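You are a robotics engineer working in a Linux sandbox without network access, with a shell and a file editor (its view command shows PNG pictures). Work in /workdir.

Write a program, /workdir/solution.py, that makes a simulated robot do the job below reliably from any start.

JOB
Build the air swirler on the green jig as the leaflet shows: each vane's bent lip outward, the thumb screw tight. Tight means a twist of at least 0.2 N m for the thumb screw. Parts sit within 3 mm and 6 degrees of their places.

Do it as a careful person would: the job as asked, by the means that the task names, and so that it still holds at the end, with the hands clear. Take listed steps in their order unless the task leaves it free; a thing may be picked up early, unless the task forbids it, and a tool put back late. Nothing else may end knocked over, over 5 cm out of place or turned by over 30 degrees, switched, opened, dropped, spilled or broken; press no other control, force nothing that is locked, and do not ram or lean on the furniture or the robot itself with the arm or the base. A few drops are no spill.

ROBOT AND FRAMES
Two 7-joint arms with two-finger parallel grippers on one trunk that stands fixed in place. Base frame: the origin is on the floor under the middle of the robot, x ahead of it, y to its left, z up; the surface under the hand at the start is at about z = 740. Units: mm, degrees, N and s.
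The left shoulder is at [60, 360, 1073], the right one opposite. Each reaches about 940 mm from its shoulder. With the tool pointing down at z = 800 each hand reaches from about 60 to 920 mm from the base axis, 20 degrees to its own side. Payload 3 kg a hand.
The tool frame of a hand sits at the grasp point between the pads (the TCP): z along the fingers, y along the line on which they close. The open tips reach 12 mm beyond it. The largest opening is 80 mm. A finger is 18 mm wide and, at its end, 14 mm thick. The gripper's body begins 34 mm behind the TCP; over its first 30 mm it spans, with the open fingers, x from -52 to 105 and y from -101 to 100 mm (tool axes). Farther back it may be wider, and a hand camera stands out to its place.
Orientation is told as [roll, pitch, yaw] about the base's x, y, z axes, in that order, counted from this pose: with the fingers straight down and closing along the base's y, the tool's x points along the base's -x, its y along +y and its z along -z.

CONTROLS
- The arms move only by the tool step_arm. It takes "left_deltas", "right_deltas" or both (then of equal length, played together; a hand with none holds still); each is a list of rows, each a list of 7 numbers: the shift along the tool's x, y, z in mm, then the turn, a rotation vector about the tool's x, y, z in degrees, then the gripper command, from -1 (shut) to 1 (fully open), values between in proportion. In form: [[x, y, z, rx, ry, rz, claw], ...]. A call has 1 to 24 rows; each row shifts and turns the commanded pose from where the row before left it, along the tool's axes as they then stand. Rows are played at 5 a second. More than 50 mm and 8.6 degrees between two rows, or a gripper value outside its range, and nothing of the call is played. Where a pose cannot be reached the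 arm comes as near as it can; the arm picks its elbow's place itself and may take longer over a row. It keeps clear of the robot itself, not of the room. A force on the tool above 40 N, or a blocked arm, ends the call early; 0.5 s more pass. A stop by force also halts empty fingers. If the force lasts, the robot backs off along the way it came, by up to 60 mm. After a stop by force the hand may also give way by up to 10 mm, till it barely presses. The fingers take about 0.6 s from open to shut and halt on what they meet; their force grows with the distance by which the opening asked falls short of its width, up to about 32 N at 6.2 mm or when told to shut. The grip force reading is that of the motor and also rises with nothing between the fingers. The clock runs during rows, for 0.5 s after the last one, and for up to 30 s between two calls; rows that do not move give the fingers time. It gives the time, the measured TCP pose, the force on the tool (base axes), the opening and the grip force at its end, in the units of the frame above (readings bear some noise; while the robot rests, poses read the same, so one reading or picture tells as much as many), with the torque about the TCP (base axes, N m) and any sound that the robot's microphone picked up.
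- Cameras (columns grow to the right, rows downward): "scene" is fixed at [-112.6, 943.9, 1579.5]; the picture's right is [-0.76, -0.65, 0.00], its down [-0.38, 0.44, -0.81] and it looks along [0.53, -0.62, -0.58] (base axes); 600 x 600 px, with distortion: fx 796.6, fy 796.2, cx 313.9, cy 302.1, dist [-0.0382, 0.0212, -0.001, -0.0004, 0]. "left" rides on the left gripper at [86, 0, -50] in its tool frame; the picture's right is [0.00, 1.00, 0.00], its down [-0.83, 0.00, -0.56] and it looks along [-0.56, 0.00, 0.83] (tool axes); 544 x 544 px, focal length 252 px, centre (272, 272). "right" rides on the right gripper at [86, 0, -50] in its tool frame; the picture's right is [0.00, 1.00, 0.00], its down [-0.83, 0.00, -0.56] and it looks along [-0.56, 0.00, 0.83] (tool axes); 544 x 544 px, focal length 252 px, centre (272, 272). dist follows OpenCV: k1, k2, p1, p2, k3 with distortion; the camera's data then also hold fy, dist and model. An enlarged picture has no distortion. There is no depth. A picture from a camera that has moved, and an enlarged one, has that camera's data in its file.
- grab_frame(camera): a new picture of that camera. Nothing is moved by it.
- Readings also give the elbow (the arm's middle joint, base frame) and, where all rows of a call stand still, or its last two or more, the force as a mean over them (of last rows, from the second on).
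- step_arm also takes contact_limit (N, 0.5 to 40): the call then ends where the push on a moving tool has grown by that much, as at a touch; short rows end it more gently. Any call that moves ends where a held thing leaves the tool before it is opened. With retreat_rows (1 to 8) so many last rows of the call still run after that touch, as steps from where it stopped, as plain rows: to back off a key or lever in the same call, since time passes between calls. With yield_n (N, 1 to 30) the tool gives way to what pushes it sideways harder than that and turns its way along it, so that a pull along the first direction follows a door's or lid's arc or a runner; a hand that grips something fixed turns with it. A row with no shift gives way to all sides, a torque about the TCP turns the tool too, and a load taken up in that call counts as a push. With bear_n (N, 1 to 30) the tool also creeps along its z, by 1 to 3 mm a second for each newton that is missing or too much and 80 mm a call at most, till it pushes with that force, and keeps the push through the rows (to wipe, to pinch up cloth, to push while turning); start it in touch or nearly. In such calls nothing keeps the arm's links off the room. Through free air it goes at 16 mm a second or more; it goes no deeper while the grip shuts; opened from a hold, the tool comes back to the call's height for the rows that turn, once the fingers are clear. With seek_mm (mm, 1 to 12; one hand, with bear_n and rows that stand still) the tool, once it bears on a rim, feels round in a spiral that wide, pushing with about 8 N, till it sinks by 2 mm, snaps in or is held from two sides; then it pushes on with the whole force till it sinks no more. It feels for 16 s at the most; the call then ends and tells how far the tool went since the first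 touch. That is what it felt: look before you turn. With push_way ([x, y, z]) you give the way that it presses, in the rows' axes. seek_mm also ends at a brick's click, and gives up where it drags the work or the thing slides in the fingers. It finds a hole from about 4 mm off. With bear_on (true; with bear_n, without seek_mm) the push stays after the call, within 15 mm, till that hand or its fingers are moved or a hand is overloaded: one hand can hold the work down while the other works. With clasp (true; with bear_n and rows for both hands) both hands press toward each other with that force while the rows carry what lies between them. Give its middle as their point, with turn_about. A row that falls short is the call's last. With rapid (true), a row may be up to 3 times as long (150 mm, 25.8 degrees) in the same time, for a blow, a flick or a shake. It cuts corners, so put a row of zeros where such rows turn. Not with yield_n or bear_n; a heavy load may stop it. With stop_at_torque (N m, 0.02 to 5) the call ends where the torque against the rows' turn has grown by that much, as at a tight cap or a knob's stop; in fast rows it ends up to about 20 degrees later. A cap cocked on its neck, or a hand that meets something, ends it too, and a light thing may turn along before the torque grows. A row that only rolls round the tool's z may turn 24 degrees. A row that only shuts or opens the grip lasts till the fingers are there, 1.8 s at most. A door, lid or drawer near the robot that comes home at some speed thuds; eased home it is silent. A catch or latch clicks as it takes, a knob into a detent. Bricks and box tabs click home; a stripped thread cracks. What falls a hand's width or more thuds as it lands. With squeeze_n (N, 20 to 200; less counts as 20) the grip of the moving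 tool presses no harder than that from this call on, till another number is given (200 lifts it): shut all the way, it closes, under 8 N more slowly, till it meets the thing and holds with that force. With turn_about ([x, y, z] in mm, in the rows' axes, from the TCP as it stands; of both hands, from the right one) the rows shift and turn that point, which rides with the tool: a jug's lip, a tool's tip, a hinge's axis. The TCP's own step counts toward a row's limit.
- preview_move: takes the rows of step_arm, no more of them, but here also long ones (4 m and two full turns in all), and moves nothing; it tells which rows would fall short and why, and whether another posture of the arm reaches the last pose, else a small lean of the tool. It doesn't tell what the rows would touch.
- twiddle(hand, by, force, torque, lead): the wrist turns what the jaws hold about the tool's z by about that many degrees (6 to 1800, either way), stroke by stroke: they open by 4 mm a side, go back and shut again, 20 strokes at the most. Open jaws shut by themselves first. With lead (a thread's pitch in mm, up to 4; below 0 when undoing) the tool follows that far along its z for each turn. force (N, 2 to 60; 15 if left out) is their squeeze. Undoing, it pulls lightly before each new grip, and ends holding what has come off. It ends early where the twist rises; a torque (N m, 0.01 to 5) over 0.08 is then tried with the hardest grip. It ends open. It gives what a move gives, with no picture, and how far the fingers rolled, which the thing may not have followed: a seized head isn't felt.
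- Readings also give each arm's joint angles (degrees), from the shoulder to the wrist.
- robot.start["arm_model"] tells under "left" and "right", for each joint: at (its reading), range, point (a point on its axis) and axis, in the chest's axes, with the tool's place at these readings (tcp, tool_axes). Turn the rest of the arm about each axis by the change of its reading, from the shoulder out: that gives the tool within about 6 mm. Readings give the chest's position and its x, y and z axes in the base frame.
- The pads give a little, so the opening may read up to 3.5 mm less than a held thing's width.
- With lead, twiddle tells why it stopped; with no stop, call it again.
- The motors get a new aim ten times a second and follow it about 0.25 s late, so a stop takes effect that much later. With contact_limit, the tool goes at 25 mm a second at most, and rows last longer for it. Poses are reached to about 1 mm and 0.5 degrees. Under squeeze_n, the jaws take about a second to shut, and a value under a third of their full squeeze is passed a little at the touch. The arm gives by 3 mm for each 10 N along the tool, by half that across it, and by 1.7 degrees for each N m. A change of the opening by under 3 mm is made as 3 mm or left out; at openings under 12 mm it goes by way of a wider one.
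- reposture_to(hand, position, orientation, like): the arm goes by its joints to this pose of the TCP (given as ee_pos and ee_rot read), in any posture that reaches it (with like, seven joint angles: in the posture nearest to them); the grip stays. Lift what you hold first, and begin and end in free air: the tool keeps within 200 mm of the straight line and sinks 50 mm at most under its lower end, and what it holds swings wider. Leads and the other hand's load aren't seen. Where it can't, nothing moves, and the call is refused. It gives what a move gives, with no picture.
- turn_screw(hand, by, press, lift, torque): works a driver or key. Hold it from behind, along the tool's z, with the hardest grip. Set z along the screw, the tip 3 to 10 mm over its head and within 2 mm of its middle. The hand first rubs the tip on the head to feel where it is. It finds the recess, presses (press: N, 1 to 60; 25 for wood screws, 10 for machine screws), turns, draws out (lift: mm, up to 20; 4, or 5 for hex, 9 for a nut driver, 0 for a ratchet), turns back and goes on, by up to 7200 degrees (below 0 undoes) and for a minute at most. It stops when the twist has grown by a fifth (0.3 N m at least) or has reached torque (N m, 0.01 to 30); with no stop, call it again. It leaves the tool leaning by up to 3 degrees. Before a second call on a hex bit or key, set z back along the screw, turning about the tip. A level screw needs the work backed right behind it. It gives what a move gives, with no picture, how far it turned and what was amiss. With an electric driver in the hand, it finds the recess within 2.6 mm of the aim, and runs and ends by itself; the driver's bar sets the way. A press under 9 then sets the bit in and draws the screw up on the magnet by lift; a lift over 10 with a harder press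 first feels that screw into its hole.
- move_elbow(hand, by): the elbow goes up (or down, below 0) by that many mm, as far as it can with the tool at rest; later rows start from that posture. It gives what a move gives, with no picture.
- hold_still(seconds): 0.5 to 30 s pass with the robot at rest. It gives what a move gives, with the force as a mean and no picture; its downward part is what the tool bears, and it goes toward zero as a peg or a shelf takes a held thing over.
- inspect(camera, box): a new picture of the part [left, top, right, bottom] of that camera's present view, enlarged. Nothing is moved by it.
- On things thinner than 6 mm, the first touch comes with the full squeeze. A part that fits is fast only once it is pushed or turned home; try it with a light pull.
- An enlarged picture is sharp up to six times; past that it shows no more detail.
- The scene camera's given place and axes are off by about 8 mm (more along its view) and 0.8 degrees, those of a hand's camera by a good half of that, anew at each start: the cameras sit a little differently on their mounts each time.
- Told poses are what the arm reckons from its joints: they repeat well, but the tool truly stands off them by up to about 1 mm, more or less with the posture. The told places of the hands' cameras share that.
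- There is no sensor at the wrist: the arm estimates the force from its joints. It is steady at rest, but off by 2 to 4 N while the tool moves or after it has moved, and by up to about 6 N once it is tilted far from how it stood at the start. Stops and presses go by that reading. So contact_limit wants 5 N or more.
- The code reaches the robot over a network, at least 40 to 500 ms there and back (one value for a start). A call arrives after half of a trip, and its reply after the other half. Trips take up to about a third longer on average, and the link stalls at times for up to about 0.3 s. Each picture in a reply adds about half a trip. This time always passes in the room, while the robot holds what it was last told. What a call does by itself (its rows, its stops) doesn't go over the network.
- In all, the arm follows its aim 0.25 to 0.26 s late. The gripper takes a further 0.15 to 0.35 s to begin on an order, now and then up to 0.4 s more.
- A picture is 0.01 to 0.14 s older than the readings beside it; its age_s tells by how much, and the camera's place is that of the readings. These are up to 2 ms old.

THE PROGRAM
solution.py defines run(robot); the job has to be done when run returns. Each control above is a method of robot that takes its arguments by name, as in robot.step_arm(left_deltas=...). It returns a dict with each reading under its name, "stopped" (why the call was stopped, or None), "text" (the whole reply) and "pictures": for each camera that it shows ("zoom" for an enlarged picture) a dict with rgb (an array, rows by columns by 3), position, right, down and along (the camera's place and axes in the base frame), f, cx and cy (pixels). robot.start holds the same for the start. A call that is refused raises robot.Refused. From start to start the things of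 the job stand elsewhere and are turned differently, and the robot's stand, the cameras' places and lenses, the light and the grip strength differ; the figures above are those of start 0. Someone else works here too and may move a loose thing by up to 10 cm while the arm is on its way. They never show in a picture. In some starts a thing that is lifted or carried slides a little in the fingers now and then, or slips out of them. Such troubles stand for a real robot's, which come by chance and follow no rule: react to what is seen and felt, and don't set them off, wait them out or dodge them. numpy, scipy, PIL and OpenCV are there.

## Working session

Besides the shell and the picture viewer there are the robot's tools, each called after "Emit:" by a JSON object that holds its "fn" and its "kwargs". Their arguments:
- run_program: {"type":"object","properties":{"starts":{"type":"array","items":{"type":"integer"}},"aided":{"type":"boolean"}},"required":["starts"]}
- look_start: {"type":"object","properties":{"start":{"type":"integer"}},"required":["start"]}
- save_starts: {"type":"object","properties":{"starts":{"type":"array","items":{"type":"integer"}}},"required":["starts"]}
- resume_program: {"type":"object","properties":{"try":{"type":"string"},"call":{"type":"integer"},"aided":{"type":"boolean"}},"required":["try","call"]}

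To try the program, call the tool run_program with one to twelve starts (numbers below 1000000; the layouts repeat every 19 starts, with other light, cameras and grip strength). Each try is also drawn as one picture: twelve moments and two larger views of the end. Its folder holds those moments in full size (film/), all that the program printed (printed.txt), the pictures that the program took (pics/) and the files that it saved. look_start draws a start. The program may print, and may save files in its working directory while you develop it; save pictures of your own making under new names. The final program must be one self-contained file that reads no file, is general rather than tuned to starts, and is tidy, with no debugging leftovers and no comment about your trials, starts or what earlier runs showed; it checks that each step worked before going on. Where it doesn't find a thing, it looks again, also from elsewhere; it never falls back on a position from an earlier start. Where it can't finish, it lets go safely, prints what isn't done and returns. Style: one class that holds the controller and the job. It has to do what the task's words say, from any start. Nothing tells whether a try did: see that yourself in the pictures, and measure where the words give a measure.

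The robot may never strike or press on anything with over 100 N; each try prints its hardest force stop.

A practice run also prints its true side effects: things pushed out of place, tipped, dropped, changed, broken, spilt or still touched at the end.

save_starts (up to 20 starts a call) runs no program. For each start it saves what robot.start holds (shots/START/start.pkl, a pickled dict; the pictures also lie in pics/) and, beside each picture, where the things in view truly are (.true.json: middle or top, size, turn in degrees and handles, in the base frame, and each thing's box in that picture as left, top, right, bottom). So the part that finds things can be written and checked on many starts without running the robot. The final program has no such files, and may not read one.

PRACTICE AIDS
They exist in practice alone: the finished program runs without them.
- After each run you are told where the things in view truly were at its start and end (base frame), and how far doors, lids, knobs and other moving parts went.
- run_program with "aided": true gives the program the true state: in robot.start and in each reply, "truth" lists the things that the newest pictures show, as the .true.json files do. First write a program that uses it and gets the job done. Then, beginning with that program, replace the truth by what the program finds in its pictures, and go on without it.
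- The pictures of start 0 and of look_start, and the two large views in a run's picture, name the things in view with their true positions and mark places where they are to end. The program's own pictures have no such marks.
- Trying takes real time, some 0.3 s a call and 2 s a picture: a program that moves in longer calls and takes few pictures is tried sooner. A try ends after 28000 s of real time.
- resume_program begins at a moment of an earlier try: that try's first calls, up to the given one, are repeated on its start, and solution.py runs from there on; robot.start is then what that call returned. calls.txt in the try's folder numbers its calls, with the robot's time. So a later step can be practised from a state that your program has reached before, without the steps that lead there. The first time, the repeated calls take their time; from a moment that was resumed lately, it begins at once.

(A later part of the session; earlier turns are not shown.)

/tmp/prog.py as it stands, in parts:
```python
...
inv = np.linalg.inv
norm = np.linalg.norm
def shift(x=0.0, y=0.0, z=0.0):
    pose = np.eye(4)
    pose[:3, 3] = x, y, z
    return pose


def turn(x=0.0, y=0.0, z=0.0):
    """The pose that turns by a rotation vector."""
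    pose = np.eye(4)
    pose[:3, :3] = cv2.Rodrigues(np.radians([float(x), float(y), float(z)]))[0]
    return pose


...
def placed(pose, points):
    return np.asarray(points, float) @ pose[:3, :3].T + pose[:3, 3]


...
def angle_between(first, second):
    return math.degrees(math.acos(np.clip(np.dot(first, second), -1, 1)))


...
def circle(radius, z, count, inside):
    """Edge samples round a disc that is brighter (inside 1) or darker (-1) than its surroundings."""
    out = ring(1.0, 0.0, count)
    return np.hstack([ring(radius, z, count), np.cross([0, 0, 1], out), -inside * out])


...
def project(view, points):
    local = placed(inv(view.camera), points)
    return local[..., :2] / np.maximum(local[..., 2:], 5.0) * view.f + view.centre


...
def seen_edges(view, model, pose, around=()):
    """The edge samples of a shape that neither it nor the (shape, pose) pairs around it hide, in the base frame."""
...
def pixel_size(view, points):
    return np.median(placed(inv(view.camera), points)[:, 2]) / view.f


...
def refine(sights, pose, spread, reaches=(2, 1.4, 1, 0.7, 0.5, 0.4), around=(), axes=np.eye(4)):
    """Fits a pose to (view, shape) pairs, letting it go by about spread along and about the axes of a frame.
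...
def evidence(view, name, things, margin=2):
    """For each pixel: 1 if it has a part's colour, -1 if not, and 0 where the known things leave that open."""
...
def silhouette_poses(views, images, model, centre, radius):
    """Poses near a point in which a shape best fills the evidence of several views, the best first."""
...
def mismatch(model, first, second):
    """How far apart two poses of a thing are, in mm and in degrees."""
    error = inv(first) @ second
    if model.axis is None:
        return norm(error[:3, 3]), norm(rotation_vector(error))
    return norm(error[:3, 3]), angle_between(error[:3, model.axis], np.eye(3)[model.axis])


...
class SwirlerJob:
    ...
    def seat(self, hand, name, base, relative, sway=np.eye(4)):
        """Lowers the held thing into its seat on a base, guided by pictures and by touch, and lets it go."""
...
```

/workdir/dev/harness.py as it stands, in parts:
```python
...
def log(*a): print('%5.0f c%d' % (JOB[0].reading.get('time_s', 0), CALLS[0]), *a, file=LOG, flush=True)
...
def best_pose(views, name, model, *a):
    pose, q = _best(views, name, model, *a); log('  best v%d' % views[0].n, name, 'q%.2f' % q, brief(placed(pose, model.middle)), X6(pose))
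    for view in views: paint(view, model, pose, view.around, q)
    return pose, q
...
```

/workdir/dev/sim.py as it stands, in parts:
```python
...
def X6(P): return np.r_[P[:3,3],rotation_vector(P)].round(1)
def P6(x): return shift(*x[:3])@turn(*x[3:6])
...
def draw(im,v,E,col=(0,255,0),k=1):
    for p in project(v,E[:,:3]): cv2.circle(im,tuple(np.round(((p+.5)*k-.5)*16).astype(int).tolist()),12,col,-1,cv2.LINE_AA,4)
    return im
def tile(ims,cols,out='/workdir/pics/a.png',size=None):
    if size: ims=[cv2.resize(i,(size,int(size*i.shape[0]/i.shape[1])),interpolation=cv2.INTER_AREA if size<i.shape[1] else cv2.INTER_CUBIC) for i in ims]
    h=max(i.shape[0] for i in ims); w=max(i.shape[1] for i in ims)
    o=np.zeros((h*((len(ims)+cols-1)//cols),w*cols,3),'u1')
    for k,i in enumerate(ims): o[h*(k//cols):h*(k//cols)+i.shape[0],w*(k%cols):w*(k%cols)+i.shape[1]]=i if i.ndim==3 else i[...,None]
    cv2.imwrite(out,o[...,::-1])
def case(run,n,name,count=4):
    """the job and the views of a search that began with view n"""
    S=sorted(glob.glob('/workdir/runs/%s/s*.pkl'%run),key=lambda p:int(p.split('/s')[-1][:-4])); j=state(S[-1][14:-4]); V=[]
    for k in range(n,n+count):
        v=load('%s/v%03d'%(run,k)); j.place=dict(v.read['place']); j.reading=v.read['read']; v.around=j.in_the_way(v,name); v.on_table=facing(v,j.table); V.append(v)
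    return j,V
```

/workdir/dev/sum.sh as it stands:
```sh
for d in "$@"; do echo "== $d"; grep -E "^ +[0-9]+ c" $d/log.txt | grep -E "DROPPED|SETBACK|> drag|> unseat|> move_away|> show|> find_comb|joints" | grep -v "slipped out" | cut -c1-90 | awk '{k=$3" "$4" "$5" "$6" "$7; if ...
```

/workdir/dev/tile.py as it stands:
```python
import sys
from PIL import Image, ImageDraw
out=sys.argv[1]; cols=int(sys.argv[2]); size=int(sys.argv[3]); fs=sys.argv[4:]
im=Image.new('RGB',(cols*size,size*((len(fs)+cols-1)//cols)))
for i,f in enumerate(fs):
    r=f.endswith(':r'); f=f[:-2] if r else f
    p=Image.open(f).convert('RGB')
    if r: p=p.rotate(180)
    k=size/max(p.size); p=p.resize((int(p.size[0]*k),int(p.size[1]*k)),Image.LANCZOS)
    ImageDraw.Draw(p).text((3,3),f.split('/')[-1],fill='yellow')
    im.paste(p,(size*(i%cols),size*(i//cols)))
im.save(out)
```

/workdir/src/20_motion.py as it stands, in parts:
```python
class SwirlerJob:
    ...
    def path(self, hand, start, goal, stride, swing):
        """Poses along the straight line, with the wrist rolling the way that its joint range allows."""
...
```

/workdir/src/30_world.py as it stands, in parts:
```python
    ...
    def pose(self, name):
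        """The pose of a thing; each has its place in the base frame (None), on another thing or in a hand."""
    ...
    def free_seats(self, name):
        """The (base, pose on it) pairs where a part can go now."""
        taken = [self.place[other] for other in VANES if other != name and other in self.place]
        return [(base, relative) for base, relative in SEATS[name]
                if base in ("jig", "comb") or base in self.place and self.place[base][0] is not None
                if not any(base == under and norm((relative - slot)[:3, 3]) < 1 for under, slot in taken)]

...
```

View /workdir/pics/a.png

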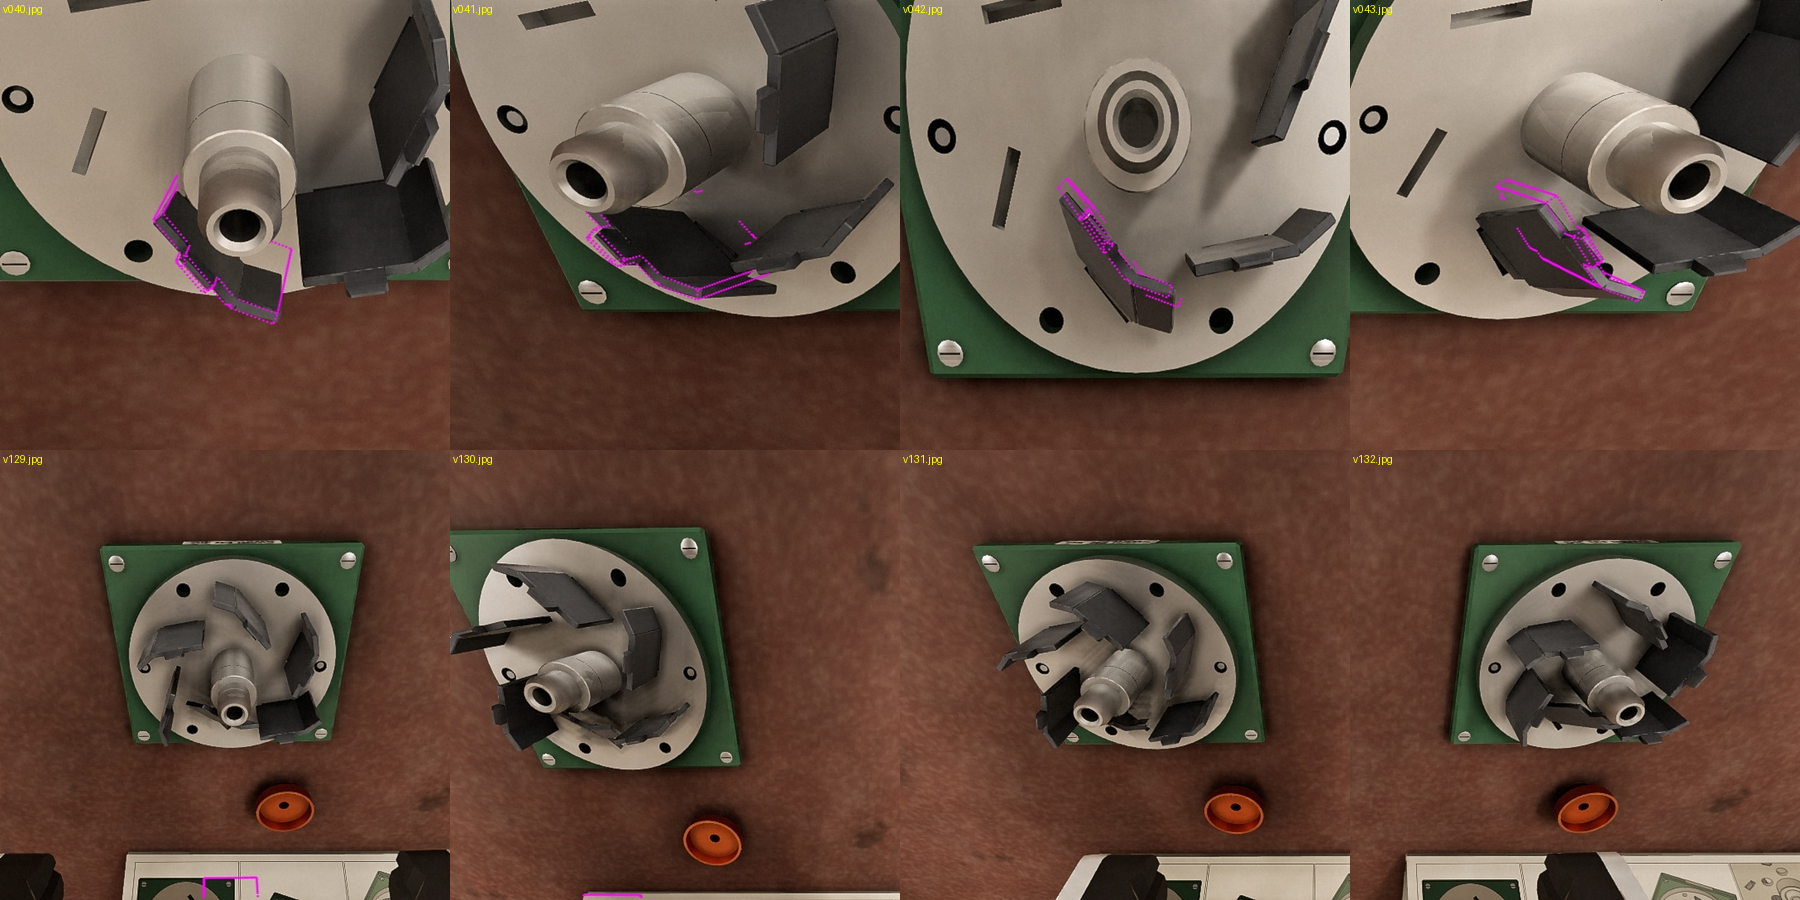

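```bash
cd /workdir/dev; cat > m1.py <<'EOF'
from sim import *
run,n,name,mid=sys.argv[1],int(sys.argv[2]),sys.argv[3],np.array(sys.argv[4].split(','),float)
j,V=case(run,n,name); model=j.models[name]; sights=[(v,model) for v in V]; around=V[0].around
images=[evidence(v,name,v.around)*v.on_table for v in V]
def judged(pose): return np.mean([refine([(view, model)], pose, [0.5] * 3 + [0.2] * 3, (0.8, 0.5, 0.4), view.around)[1] for view in V])
t=time.time(); S=silhouette_poses(V,images,model,mid,18); print(time.time()-t)
R=[]
for p in S:
    t=time.time(); q,_=refine(sights,p,[4,4,4,8,8,8],(3,2.5,2,1.4,1,.7,.5,.4),around); s=judged(q); R.append((s,q)); print(X6(p),placed(p,model.middle).round(),X6(q),'%.2f %.2f %.1fs'%(s,_,time.time()-t))
rng=np.random.default_rng(0)
for k in range(60):
    R.sort(key=lambda r:-r[0]); p=R[rng.integers(0,3)][1]@shift(*model.middle)@P6(rng.normal(size=6)*[3,3,3,10,10,10])@shift(*-model.middle)
    q,_=refine(sights,p,[4,4,4,8,8,8],(3,2,1.4,1,.7,.5),around); s=judged(q); R.append((s,q))
    if s>R[0][0]: print(k,X6(q),placed(q,model.middle).round(),'%.2f'%s)
R.sort(key=lambda r:-r[0]); p=R[0][1]
tile([draw(v.rgb.copy(),v,seen_edges(v,model,p,v.around)) for v in V]+[((i+1)*127).astype('u1') for i in images],4,'/workdir/pics/%s.png'%sys.argv[5],450)
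EOF
python3 m1.py 026_start77 40 'vane 1' 682,116,785 a > /tmp/a.txt & python3 m1.py 026_start83 129 'vane 4' 722,12,783 b > /tmp/b.txt; wait; cat /tmp/a.txt /tmp/b.txt; python3 tile.py ../pics/c.png 1 1800 ../pics/a.png ../pics/b.png
```

```text
1.7518248558044434
[679.6 116.8 799.  -83.8 152.6   3.6] [676. 117. 781.] [679.4 117.  800.3 -84.6 150.7   3.6] 0.24 0.22 0.3s
[680.5 116.2 797.  -82.5 152.1   5.9] [677. 117. 779.] [680.1 116.3 798.4 -82.2 152.3   4.8] 0.23 0.22 0.2s
[679.7 118.8 766.9  10.4 -19.2  37.5] [676. 118. 785.] [678.5 118.9 767.6   9.9 -17.2  36.2] 0.32 0.31 0.3s
[679.  117.9 767.    8.8 -16.7  37.9] [676. 118. 785.] [678.4 116.7 768.3   6.  -14.4  39.7] 0.30 0.29 0.4s
[680.9 120.1 766.6  11.  -19.6  40.5] [677. 119. 785.] [682.5 117.6 767.9   5.  -19.6  43.4] 0.38 0.35 0.4s
[682.4 115.7 792.  -79.5 158.8   6.5] [678. 116. 774.] [682.  116.4 794.8 -83.  155.5   7.4] 0.20 0.20 0.3s
[682.6 115.5 791.9 -78.5 160.4   8.6] [678. 116. 774.] [682.5 116.2 794.5 -83.1 156.1   9.7] 0.19 0.20 0.3s
[ 676.2  115.3  799.2 -158.5  -84.3   11.2] [679. 116. 781.] [676.  115.4 801.  159.6  81.2 -12. ] 0.19 0.19 0.3s
[ 676.   115.1  799.4 -158.3  -83.1   13. ] [678. 116. 781.] [ 675.6  115.2  801.4 -159.4  -80.    14.3] 0.20 0.19 0.4s
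[ 675.7  115.   799.4 -158.2  -82.8   11.5] [678. 116. 781.] [ 675.4  115.2  801.2 -159.   -79.3   11.7] 0.20 0.20 0.3s
[ 680.5  121.8  766.2   11.2    8.1 -131.4] [678. 114. 783.] [ 679.4  123.3  767.5   11.2   11.5 -130.7] 0.23 0.23 0.3s
[674.5 118.8 803.4 -98.3 132.3   9.2] [673. 120. 785.] [674.5 118.7 803.9 -96.5 132.2  10. ] 0.24 0.23 0.3s
11 [685.5 112.1 774.8  -7.  -24.7  42.4] [679. 116. 791.] 0.43
1.607229232788086
[ 709.4    2.7  724.6   -7.9  -40.6 -113.6] [706.   8. 742.] [ 709.2    2.9  724.3   -9.1  -40.6 -115.3] 0.11 0.43 0.2s
[ 708.5    3.6  727.3   -7.7  -40.9 -115. ] [705.   9. 745.] [ 707.2    3.6  728.    -9.2  -39.3 -117.2] 0.13 0.38 0.1s
[ 709.     4.   726.8   -5.9  -40.8 -113.9] [706.   9. 744.] [ 707.5    4.1  728.    -8.4  -39.  -116.8] 0.12 0.38 0.1s
[ 708.2    3.7  727.8   -5.7  -39.5 -113.2] [705.   9. 745.] [ 709.4    4.   724.6   -7.5  -39.4 -114.3] 0.11 0.43 0.1s
[ 711.     4.3  721.8   -5.8  -37.1 -117. ] [708.   9. 739.] [ 711.     4.3  721.8   -5.8  -37.1 -117. ] 0.00 0.00 0.1s
[703.4  -8.1 740.8 -50.3  13.6  52.1] [701.   8. 749.] [702.4  -9.2 739.6 -46.1  14.9  46.2] 0.18 0.24 0.2s
[ 704.9   16.   745.6   79.7 -150.5   49.5] [704.   6. 730.] [ 704.9   16.   745.6   79.7 -150.5   49.5] 0.00 0.00 0.1s
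[709.4  -0.9 726.2 -31.2   0.2  53.6] [705.  11. 739.] [709.4  -0.9 726.2 -31.2   0.2  53.6] 0.00 0.00 0.1s
[699.7  13.1 758.  112.8  98.2 -12. ] [707.   8. 742.] [698.4  11.5 761.8 105.7  98.6 -11.1] 0.18 0.36 0.1s
[700.4  12.4 757.2 112.   99.7 -15. ] [707.   7. 741.] [699.6  10.9 757.7  94.7 101.8  -9.5] 0.26 0.53 0.1s
[ 706.2   25.   753.5   87.8 -109.5   57.7] [704.   9. 745.] [ 706.2   25.   753.5   87.8 -109.5   57.7] 0.00 0.00 0.1s
[ 709.6   20.5  744.3   75.4 -136.5   52.6] [706.   8. 731.] [ 709.6   20.5  744.3   75.4 -136.5   52.6] 0.00 0.00 0.1s
2 [689.5  11.6 764.   99.3 113.2  12.3] [700.  12. 749.] 0.33
22 [687.7  16.6 767.  112.6 108.8   6. ] [696.  16. 751.] 0.36
23 [687.6  14.8 768.4  95.2 116.    1. ] [697.  14. 752.] 0.36
48 [689.2  11.7 765.   70.1 120.5  -1.9] [700.  10. 750.] 0.39
```

View /workdir/pics/a.png

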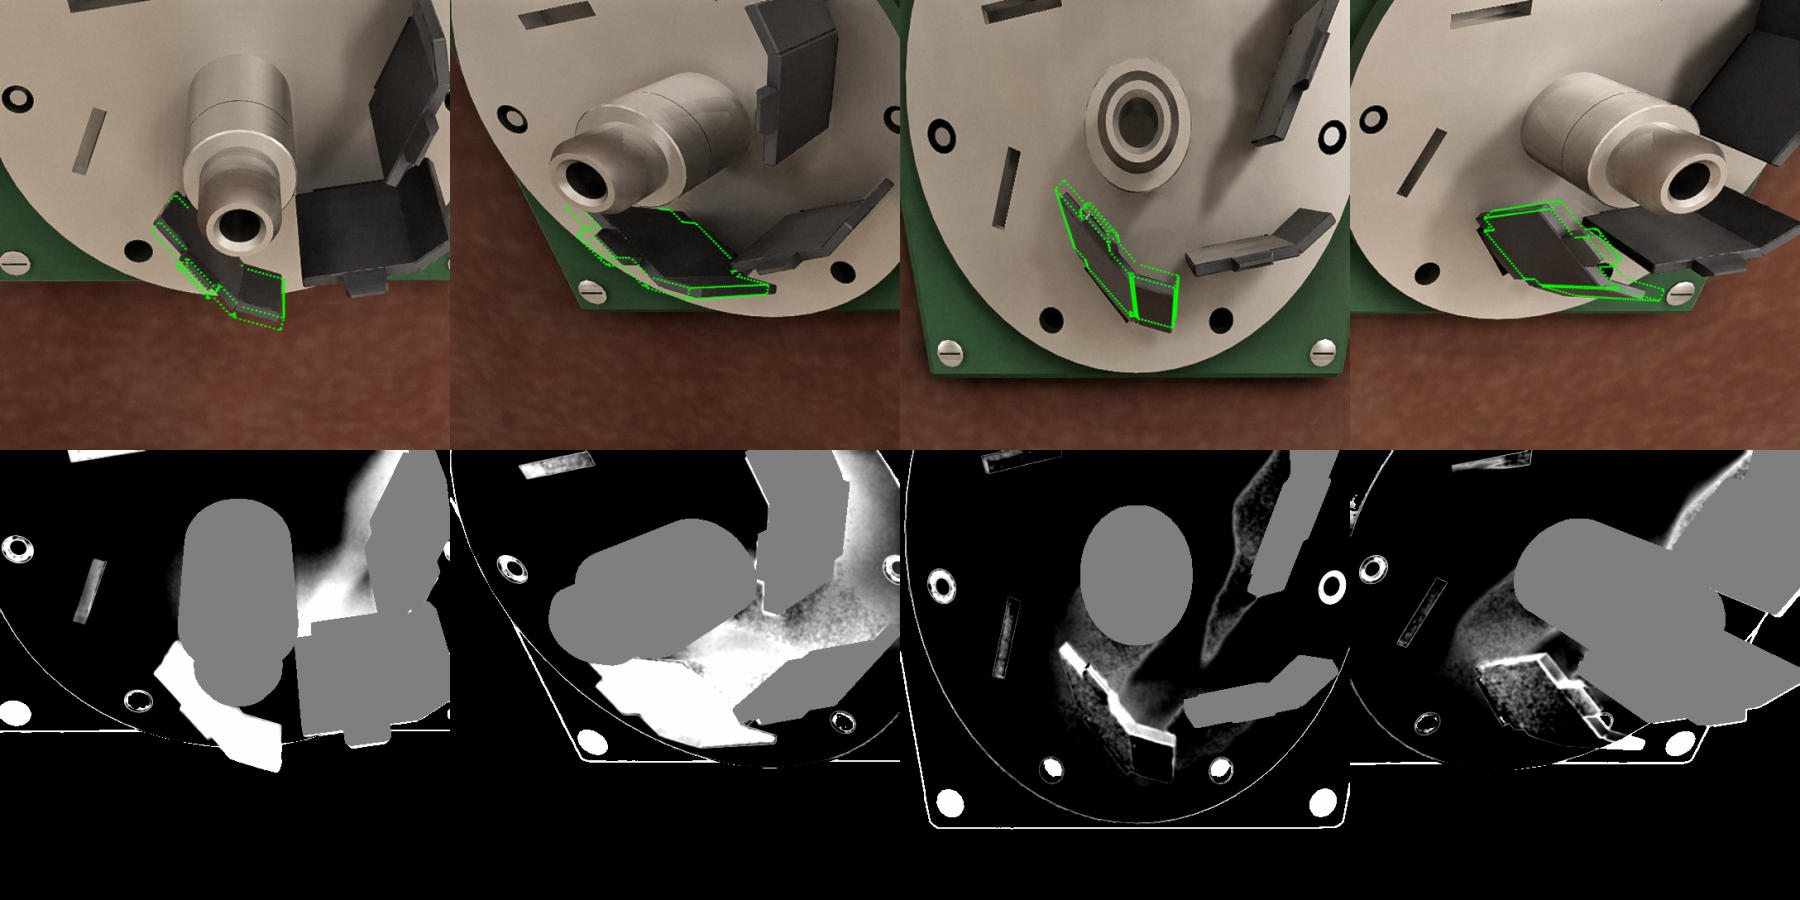

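View /workdir/pics/b.png

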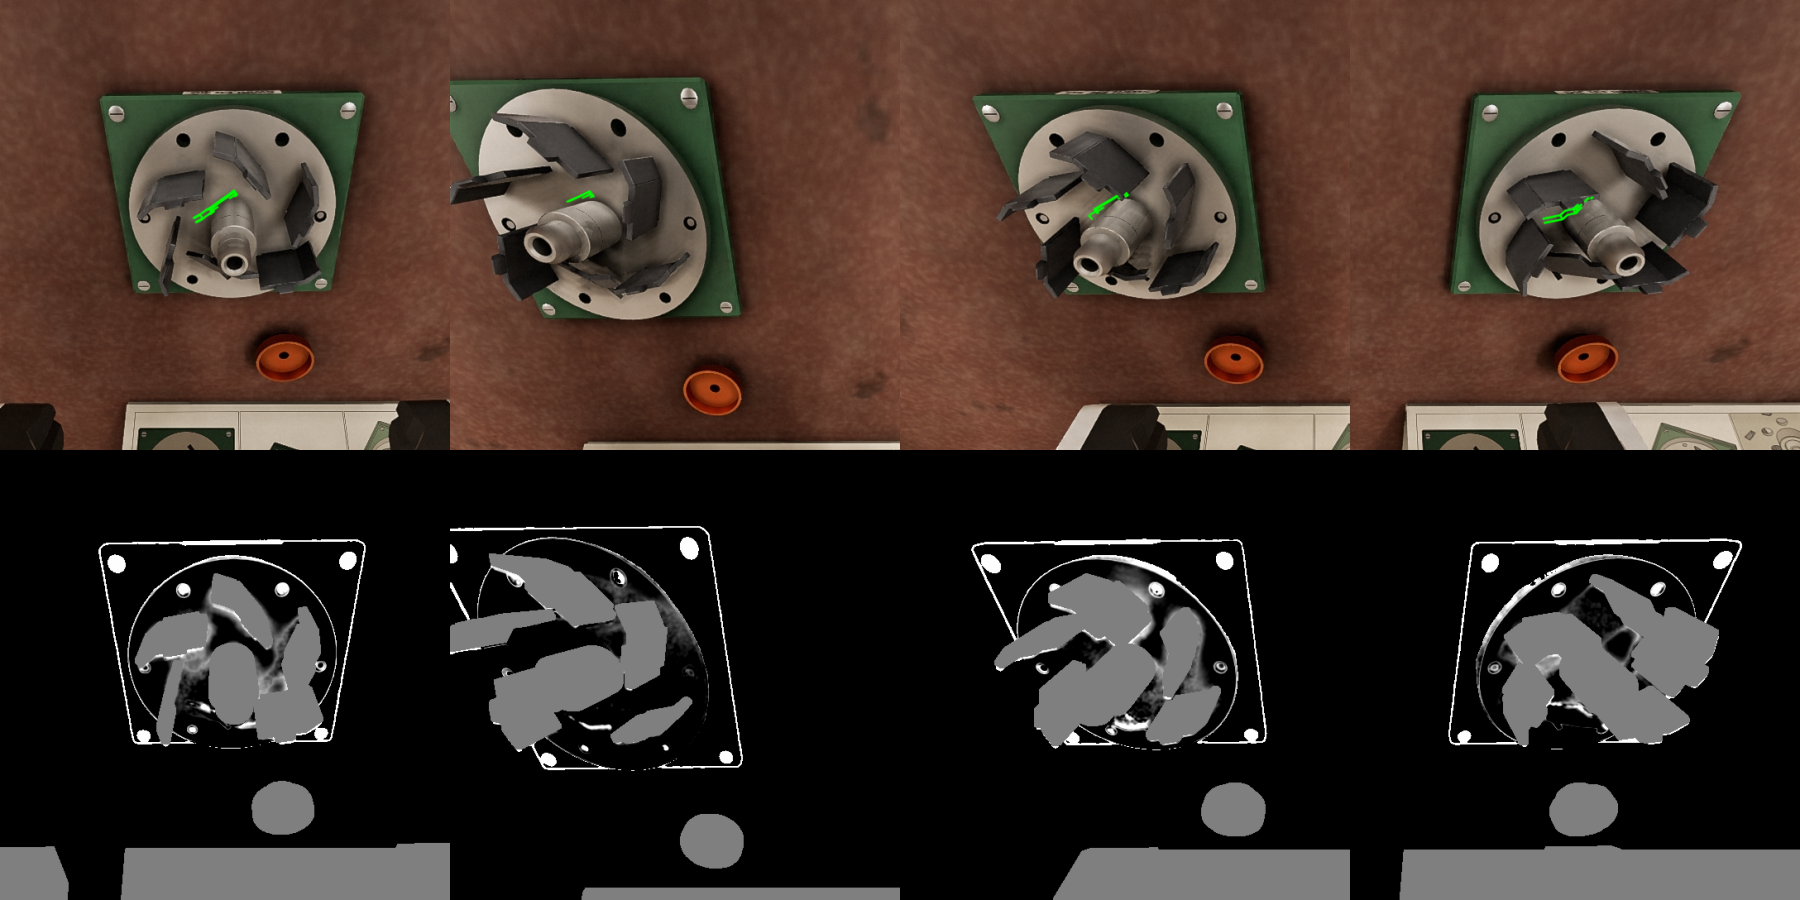

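```bash
cd /workdir/runs; for r in $(ls -d 0*_start* | cut -c1-3 | uniq); do n=$(ls -d ${r}_start* | wc -l); s=$(cat ${r}_start*/log.txt 2>/dev/null| grep -E "SETBACK" | grep -c "slipped out"); d=$(cat ${r}_start*/log.txt 2>/dev/null| grep -c "DROPPED"); e=$(cat ${r}_start*/log.txt 2>/dev/null| grep -c " END$"); echo "$r n=$n slipped=$s injected=$d end=$e"; done; sh ../dev/sum.sh 026_start* | cut -c1-150
```

```text
002 n=1 slipped=0 injected=0 end=0
003 n=1 slipped=0 injected=0 end=0
004 n=1 slipped=0 injected=0 end=0
005 n=1 slipped=0 injected=0 end=0
006 n=3 slipped=0 injected=0 end=0
007 n=5 slipped=0 injected=0 end=0
008 n=1 slipped=0 injected=0 end=0
009 n=1 slipped=0 injected=0 end=0
010 n=1 slipped=0 injected=0 end=0
011 n=1 slipped=0 injected=0 end=0
012 n=1 slipped=0 injected=0 end=0
013 n=6 slipped=0 injected=0 end=0
014 n=6 slipped=0 injected=0 end=1
015 n=1 slipped=0 injected=0 end=0
016 n=12 slipped=0 injected=0 end=6
017 n=1 slipped=0 injected=0 end=0
018 n=1 slipped=0 injected=0 end=0
019 n=1 slipped=0 injected=0 end=0
020 n=1 slipped=0 injected=0 end=0
021 n=1 slipped=0 injected=0 end=0
022 n=1 slipped=0 injected=0 end=0
023 n=1 slipped=2 injected=0 end=0
024 n=10 slipped=45 injected=40 end=10
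025 n=12 slipped=24 injected=24 end=7
026 n=12 slipped=45 injected=35 end=10
== 026_start76
 c183 DROP vane 3 <689 10 823>; c253 > drag vane 3; c387 DROP flame cone <712 -44 858>;
== 026_start77
 c111 DROP vane 1 <689 112 824>; c333 !vane 1 was not found again;(+1)  c748 joints; c761 !vane 1 was not found again;
== 026_start78
 c133 DROP vane 4 <693 13 887>; c224 DROP vane 5 <673 41 825>; c317 DROP vane 6 <657 -40 823>; c363 DROP vane 6 <575 -64 864>; c456 DROP vane 6 <655 -
== 026_start81
 c50 !back plate is not where it was; c132 DROP vane 6 <588 43 882>; c333 !thumb screw is not where it was; c379 DROP thumb screw <554 -3 886>;
== 026_start83
 c71 > find_comb; c76 !comb had been moved; c105 DROP vane 2 <652 -151 824>; c136 DROP vane 2 <629 -98 915>; c395 DROP vane 4 <671 -207 885>; c473 joi
== 026_start84
 c54 DROP back plate <629 260 821>; c195 DROP vane 3 <540 -84 825>; c243 DROP vane 3 <489 -20 892>; c352 DROP shroud plate <630 549 859>; c498 DROP th
== 026_start86
 c142 DROP vane 2 <663 -36 823>; c299 DROP shroud plate <648 303 854>;
== 026_start90
 c256 DROP thumb screw <596 -314 784>;
== 026_start92
 c83 DROP vane 6 <659 71 823>; c286 DROP shroud plate <670 325 861>;
== 026_start94
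 c49 > move_away flame cone; c110 DROP vane 6 <517 -102 863>; c133 !vane 6 is out of the right hand's reach; c200 DROP vane 6 <612 -23 862>; c221 join
== 026_start98
 c45 > move_away thumb screw; c227 DROP shroud plate <760 146 854>;
== 026_start99
 c68 > find_comb; c76 !comb had been moved; c130 DROP vane 1 <750 -22 882>; c160 !fingers did not get hold of the vane 1; c233 DROP vane 1 <726 -67 81
```

```bash
cd /workdir/dev; cat > m2.py <<'EOF'
from sim import *
ims=[]
for run,n,name,mid in (('026_start77',40,'vane 1',(682,116,785)),('026_start83',129,'vane 4',(722,12,783))):
    j,V=case(run,n,name); model=j.models[name]
    seats=[j.pose(b)@s for b,s in j.free_seats(name) if b=='back plate']; seat=min(seats,key=lambda p:norm(placed(p,model.middle)-mid)); print(X6(seat),placed(seat,model.middle))
    for v in V:
        c=project(v,np.array([mid],float))[0]; r=int(45/pixel_size(v,[mid])); k=450/(2*r)
        M=np.array([[k,0,225-k*c[0]],[0,k,225-k*c[1]]]); im=cv2.warpAffine(v.rgb,M,(450,450),flags=cv2.INTER_CUBIC); im=(255*(im/255.)**.7).astype('u1')
        for p in project(v,seen_edges(v,model,seat,v.around)[:,:3]): cv2.circle(im,tuple(np.round(M@np.r_[p,1]).astype(int).tolist()),1,(0,255,0),-1)
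        ims.append(im)
tile(ims,4)
EOF
python3 m2.py; grep -E "^ +[0-9]+ c" ../runs/026_start83/log.txt | grep -B22 -m1 "best v129" | cut -c1-170
```

```text
[690.  110.8 762.    0.    0.   39.9] [691.13250834 115.42587352 779.8       ]
[738.2  10.7 762.    0.    0.   39.7] [739.35076806  15.28865972 779.8       ]
 1017 c486   offset [0.28 0.38 0.3 ]
 1019 c487   offset [-0.32 -0.62 -0.7 ]
 1020 c488   offset [ 0.28  0.18 -0.  ]
 1023 c489   eased [687.8  58.6 795.1] F [-0.97 -0.93  3.27] open 2.5
 1023 c489   offset [0.73 0.05 0.9 ]
 1023 c489   offset [0.73 0.05 0.9 ]
 1023 c489 < lower True cpu 0.0
 1028 c493   fit v127 back plate q1.00 d 0.1 -0.4 -0.2 -0.3 0.1 -0.0 <698 19 752 h-30 l0>
 1028 c493   fit v127 vane 3 q0.79 d 0.9 -0.3 -0.3 0.0 -0.4 -1.0 <685 59 761 h159 l1>
 1028 c493 > take right vane 4 grip<-2 0 33 h180 l0>
 1032 c495   fit v128 comb q1.00 d -0.2 0.3 -0.6 0.0 0.1 0.1 <662 -264 739 h-71 l0>
 1032 c495   fit v128 vane 4 q0.87 d -0.4 -0.1 -0.1 -0.0 -0.1 0.1 <634 -178 750 h-161 l0>
 1035 c496   offset [-0.79 -0.45 -0.89]
 1037 c497   offset [-0.07  0.04  0.51]
 1039 c498   eased [ 635.  -177.4  783.3] F [-1.51 -0.08 -1.59] open 15.4
 1041 c499   shut right 2.5
 1042 c500 > seat right vane 4 back plate <39 13 10 h70 l0> <0 0 0 h0 l0>
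 1050 c502 DROPPED vane 4 <737 9 872 h-140 l0>
 1050 c502 > lose vane 4
 1050 c502 ! seat RuntimeError('the vane 4 slipped out of the fingers')
 1050 c502 SETBACK the vane 4 slipped out of the fingers
 1051 c503 > locate vane 4
 1069 c513   best v129 vane 4 q0.30 [825.9  17.5 847.5] 827.1 -0.3 852.3 -71.3 68.4 61.0
```

View /workdir/pics/a.png

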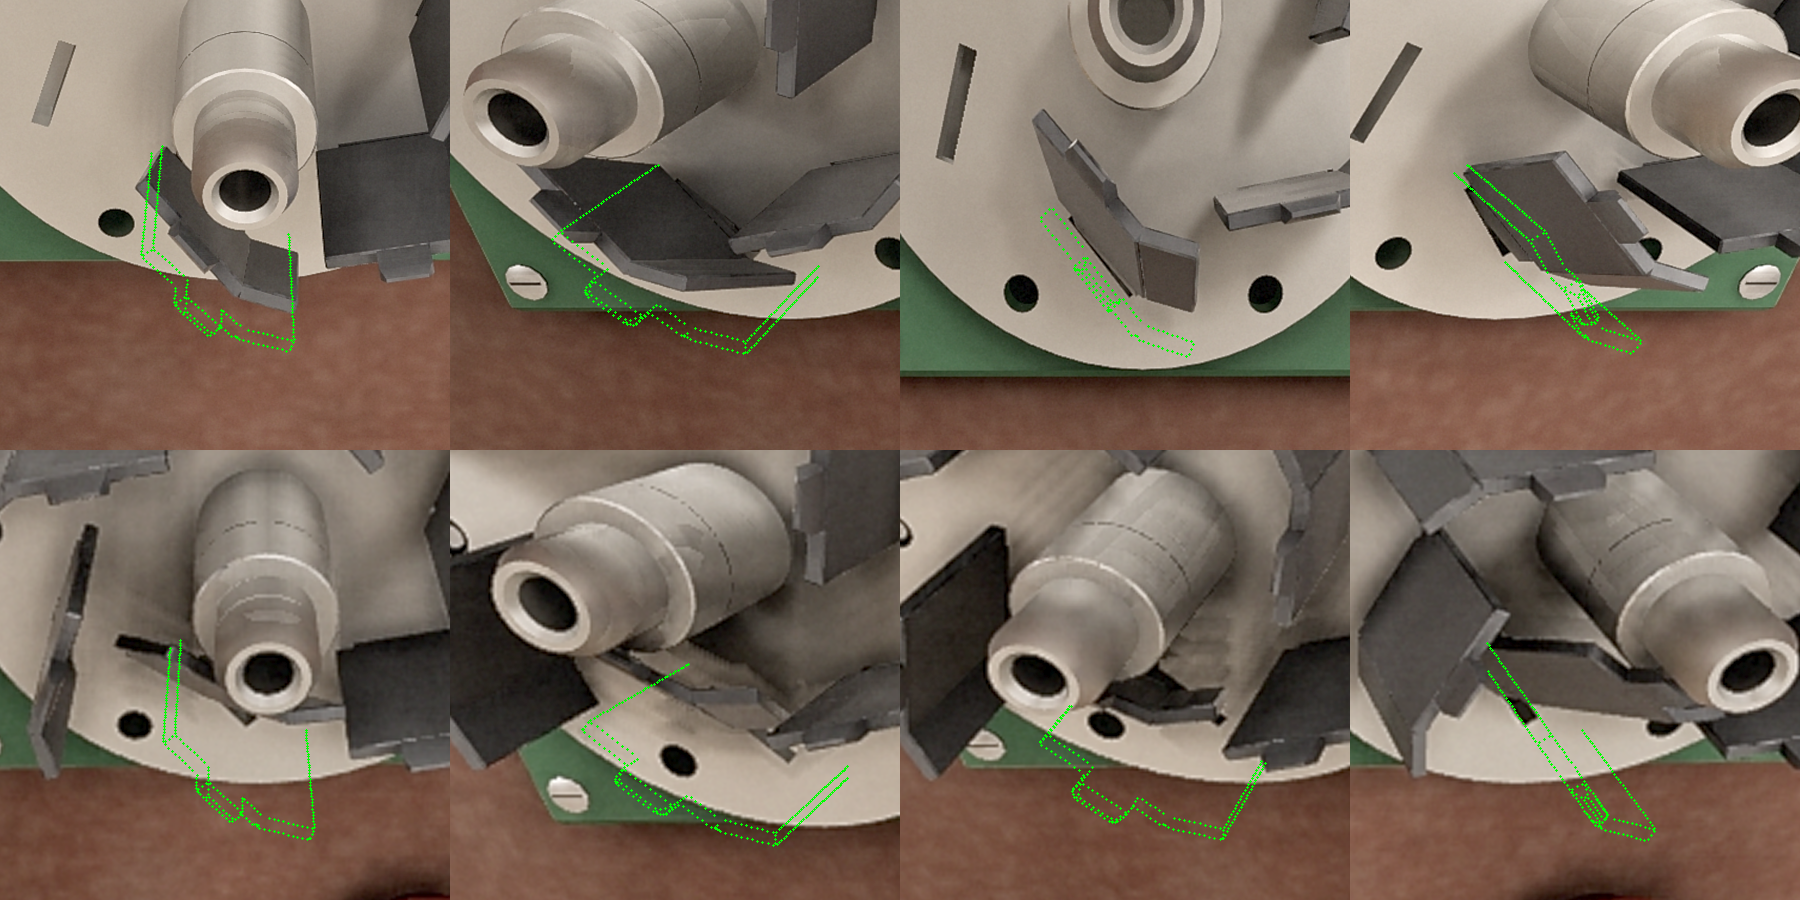

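```bash
cd /workdir/dev; cat > m3.py <<'EOF'
from sim import *
import multiprocessing as mp
def one(c):
    run,n,name,mid=c; out=[]
    j,V=case(run,n,name); model=j.models[name]; sights=[(v,model) for v in V]; around=V[0].around
    seats=[j.pose(b)@s for b,s in j.free_seats(name) if b=='back plate']; seat=min(seats,key=lambda p:norm(placed(p,model.middle)-mid))
    def judged(pose): return np.mean([refine([(view, model)], pose, [0.5] * 3 + [0.2] * 3, (0.8, 0.5, 0.4), view.around)[1] for view in V])
    R=[]
    for a,b,c in itertools.product((-45,-30,-15,15,30),(-15,0,15),(-15,0,15)):
        p=seat@shift(z=-2)@turn(a,b,c)@shift(z=7)
        q,_=refine(sights,p,[4,4,4,8,8,8],(5,3,2.5,2,1.4,1,.7,.5,.4),around); R.append((judged(q),q,(a,b,c)))
    R.sort(key=lambda r:-r[0])
    for s,q,k in R[:8]: print(run,k,'%.2f'%s,X6(inv(seat)@q),placed(q,model.middle).round())
    for v in V:
        c=project(v,np.array([mid],float))[0]; r=int(45/pixel_size(v,[mid])); k=450/(2*r)
        M=np.array([[k,0,225-k*c[0]],[0,k,225-k*c[1]]]); im=cv2.warpAffine(v.rgb,M,(450,450),flags=cv2.INTER_CUBIC); im=(255*(im/255.)**.7).astype('u1')
        for p in project(v,seen_edges(v,model,R[0][1],v.around)[:,:3]): cv2.circle(im,tuple(np.round(M@np.r_[p,1]).astype(int).tolist()),1,(0,255,0),-1)
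        out.append(im)
    return out
with mp.Pool(2) as P: tile(sum(P.map(one,(('026_start77',40,'vane 1',(682,116,785)),('026_start83',129,'vane 4',(722,12,783)))),[]),4)
EOF
python3 m3.py
```

```text
026_start83 (-30, -15, 15) 0.48 [ -7.7   2.    7.  -31.7  -7.7  16. ] [723.  16. 783.]
026_start83 (-45, 0, 0) 0.42 [ -2.9   4.5   1.7 -42.9   9.    2.8] [728.  27. 774.]
026_start83 (-30, -15, 0) 0.42 [ -3.5   4.1   5.4 -29.1 -12.5   4.3] [725.  20. 782.]
026_start83 (-30, 0, 15) 0.41 [ -2.8   4.2   5.6 -29.7   1.8  14.5] [728.  23. 781.]
026_start83 (-30, 15, 15) 0.40 [  0.8   3.6   5.5 -30.5  15.9  20.3] [732.  27. 780.]
026_start83 (-45, -15, 0) 0.40 [ -2.2   5.7   1.2 -42.1 -11.2  -2.1] [725.  25. 775.]
026_start83 (-45, -15, -15) 0.37 [ -3.4   4.9   3.6 -46.1  -8.7 -14.7] [726.  26. 777.]
026_start83 (-45, 15, 15) 0.36 [  0.6   4.7   2.8 -44.   13.6  13.7] [730.  29. 774.]
026_start77 (-15, -15, 0) 0.72 [ -0.7   2.2   7.4 -14.5 -20.5   2.5] [681. 116. 786.]
026_start77 (-15, -15, 15) 0.38 [ -2.    1.9   6.5 -14.7 -18.    7.5] [681. 115. 785.]
026_start77 (-30, -15, 0) 0.29 [ -0.6   2.6   2.9 -32.8 -16.3  -1.6] [680. 121. 779.]
026_start77 (-15, 0, 0) 0.27 [ -3.1   1.8   6.  -15.3   2.3  -1.1] [685. 119. 784.]
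026_start77 (-15, 0, 15) 0.23 [ -1.5   1.5   7.  -16.    2.3  15.6] [685. 119. 785.]
026_start77 (-45, 15, -15) 0.22 [  2.    4.7   3.3 -48.8  18.3 -14.5] [688. 132. 773.]
026_start77 (-15, 15, 15) 0.21 [  0.4  -0.2   5.8 -18.6  16.4  14.3] [690. 123. 782.]
026_start77 (-15, -15, -15) 0.21 [ -1.2   2.9   6.2 -13.6 -15.3  -9.9] [683. 117. 785.]
```

View /workdir/pics/a.png

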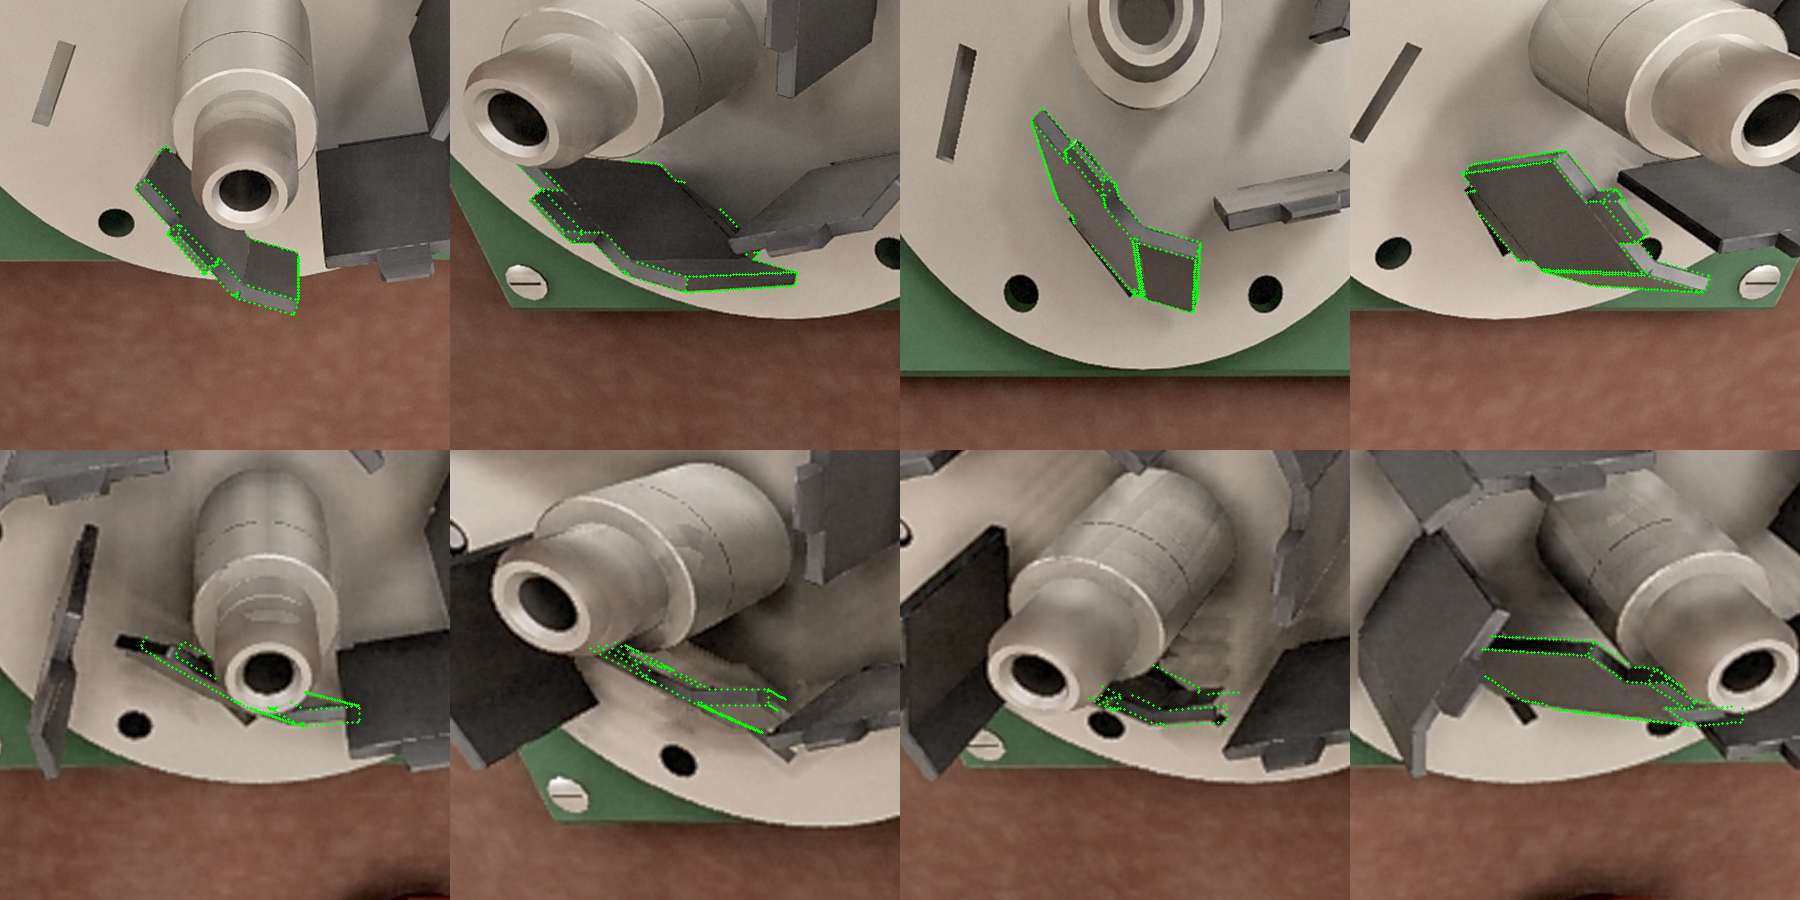

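```bash
cd /workdir/dev; cat > l6.py <<'EOF'
from sim import *
import multiprocessing as mp, os
if os.path.exists('patch.py'): exec(open('patch.py').read())
C=[]
for run in sorted(glob.glob('/workdir/runs/02[4-9]_start*')):
    run=run[14:]; L=open('/workdir/runs/%s/log.txt'%run).read().split('\n')
    for i,l in enumerate(L):
        if '> locate' in l:
            B=[]; ok=False
            for m in L[i+1:]:
                if ' best ' in m: B.append(m)
                elif '! locate' in m: break
                elif '> ' in m or '< locate' in m: ok=True; break
            if ok and len(B)==2:
                g=lambda m:re.search(r'best v(\d+) (.*) q([\d.-]+) \[(.*)\] (.*)',m).groups()
                a,b=g(B[0]),g(B[1])
                if float(b[2])>.55 and int(b[0])-int(a[0])==4: C.append((run,a[1],int(a[0]),int(b[0]),float(a[2]),float(b[2]),np.array(b[3].split(),float),np.array(b[4].split(),float)))
T77=X6(P6([690,110.8,762,0,0,39.9])@P6([-.7,2.2,7.4,-14.5,-20.5,2.5])); T83=X6(P6([738.2,10.7,762,0,0,39.7])@P6([-12,0,7,-31.7,-7.7,16]))
C=[('026_start77','vane 1',36,40,.3,.3,np.array([682,116,785.]),T77),('026_start77','vane 1',340,344,.3,.3,np.array([682,116,785.]),T77),('026_start77','vane 1',348,352,.3,.3,np.array([682,116,785.]),T77),('026_start83','vane 4',129,0,.3,.3,np.array([722,12,783.]),T83),('026_start83','vane 4',221,0,.3,.3,np.array([722,12,783.]),T83)]+C
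def one(c):
    run,name,n1,n2,q1,q2,mid,x=c; out='%s:%d %s old %.2f %.2f'%(run[1:3]+run[-2:],n1,name,q1,q2); t=time.time(); good=[]
    for n,r in ((n1,126),(n2,18)):
        if not n: continue
        j,V=case(run,n,name); V=[v for v in V if v.hand==V[0].hand]
        cen=np.r_[placed(V[0].tool,[-70,0,0])[:2],760] if r>50 else mid+[4,-3,0]
        p,q=best_pose(V,name,j.models[name],cen,r,()); d,a=mismatch(j.models[name],p,P6(x))
        if 'plate' in name: a=angle_between(p[:3,2],P6(x)[:3,2])
        good.append(d<3 and a<6); out+='  | %.2f d %5.1f %3.0f'%(q,d,a)
    return good,out+' %s %.0fs'%(mid.round(),time.time()-t)
if __name__=='__main__':
    A=sys.argv[1:]
    if A==['hard']: C=[c for c in C if 'vane' in c[1] and c[6][2]>752]
    elif A: C=[c for c in C if '%s:%d'%(c[0][1:3]+c[0][-2:],c[2]) in A]
    G=[]; t=time.time()
    with mp.Pool(2) as P:
        for g,o in P.imap(one,C):
            G.append(g)
            if not all(g) or len(C)<12: print(o,flush=True)
    print(len(C),'wide',sum(g[0] for g in G),'close',sum(g[1] for g in G if len(g)>1),'of',sum(len(g)>1 for g in G),'%.0fs'%(time.time()-t))
EOF
timeout 570 python3 l6.py hard
```

```text
2677:36 vane 1 old 0.30 0.30  | 0.49 d  14.3  23  | 0.37 d   8.2  13 [682. 116. 785.] 13s
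2677:340 vane 1 old 0.30 0.30  | 0.49 d  14.6  23  | 0.43 d   7.3  12 [682. 116. 785.] 12s
2677:348 vane 1 old 0.30 0.30  | 0.48 d  14.8  24  | 0.42 d   7.6  12 [682. 116. 785.] 14s
2683:129 vane 4 old 0.30 0.30  | 0.15 d 125.0  82 [722.  12. 783.] 4s
2683:221 vane 4 old 0.30 0.30  | 0.18 d 136.5 133 [722.  12. 783.] 4s
2459:74 vane 2 old 0.64 0.72  | 0.68 d   0.4   6  | 0.73 d   0.6   2 [ 610. -155.  755.] 11s
2699:133 vane 4 old 0.30 0.60  | 0.06 d 144.3 100  | 0.49 d   4.0   0 [ 713. -172.  769.] 8s
31 wide 24 close 25 of 29 163s
```

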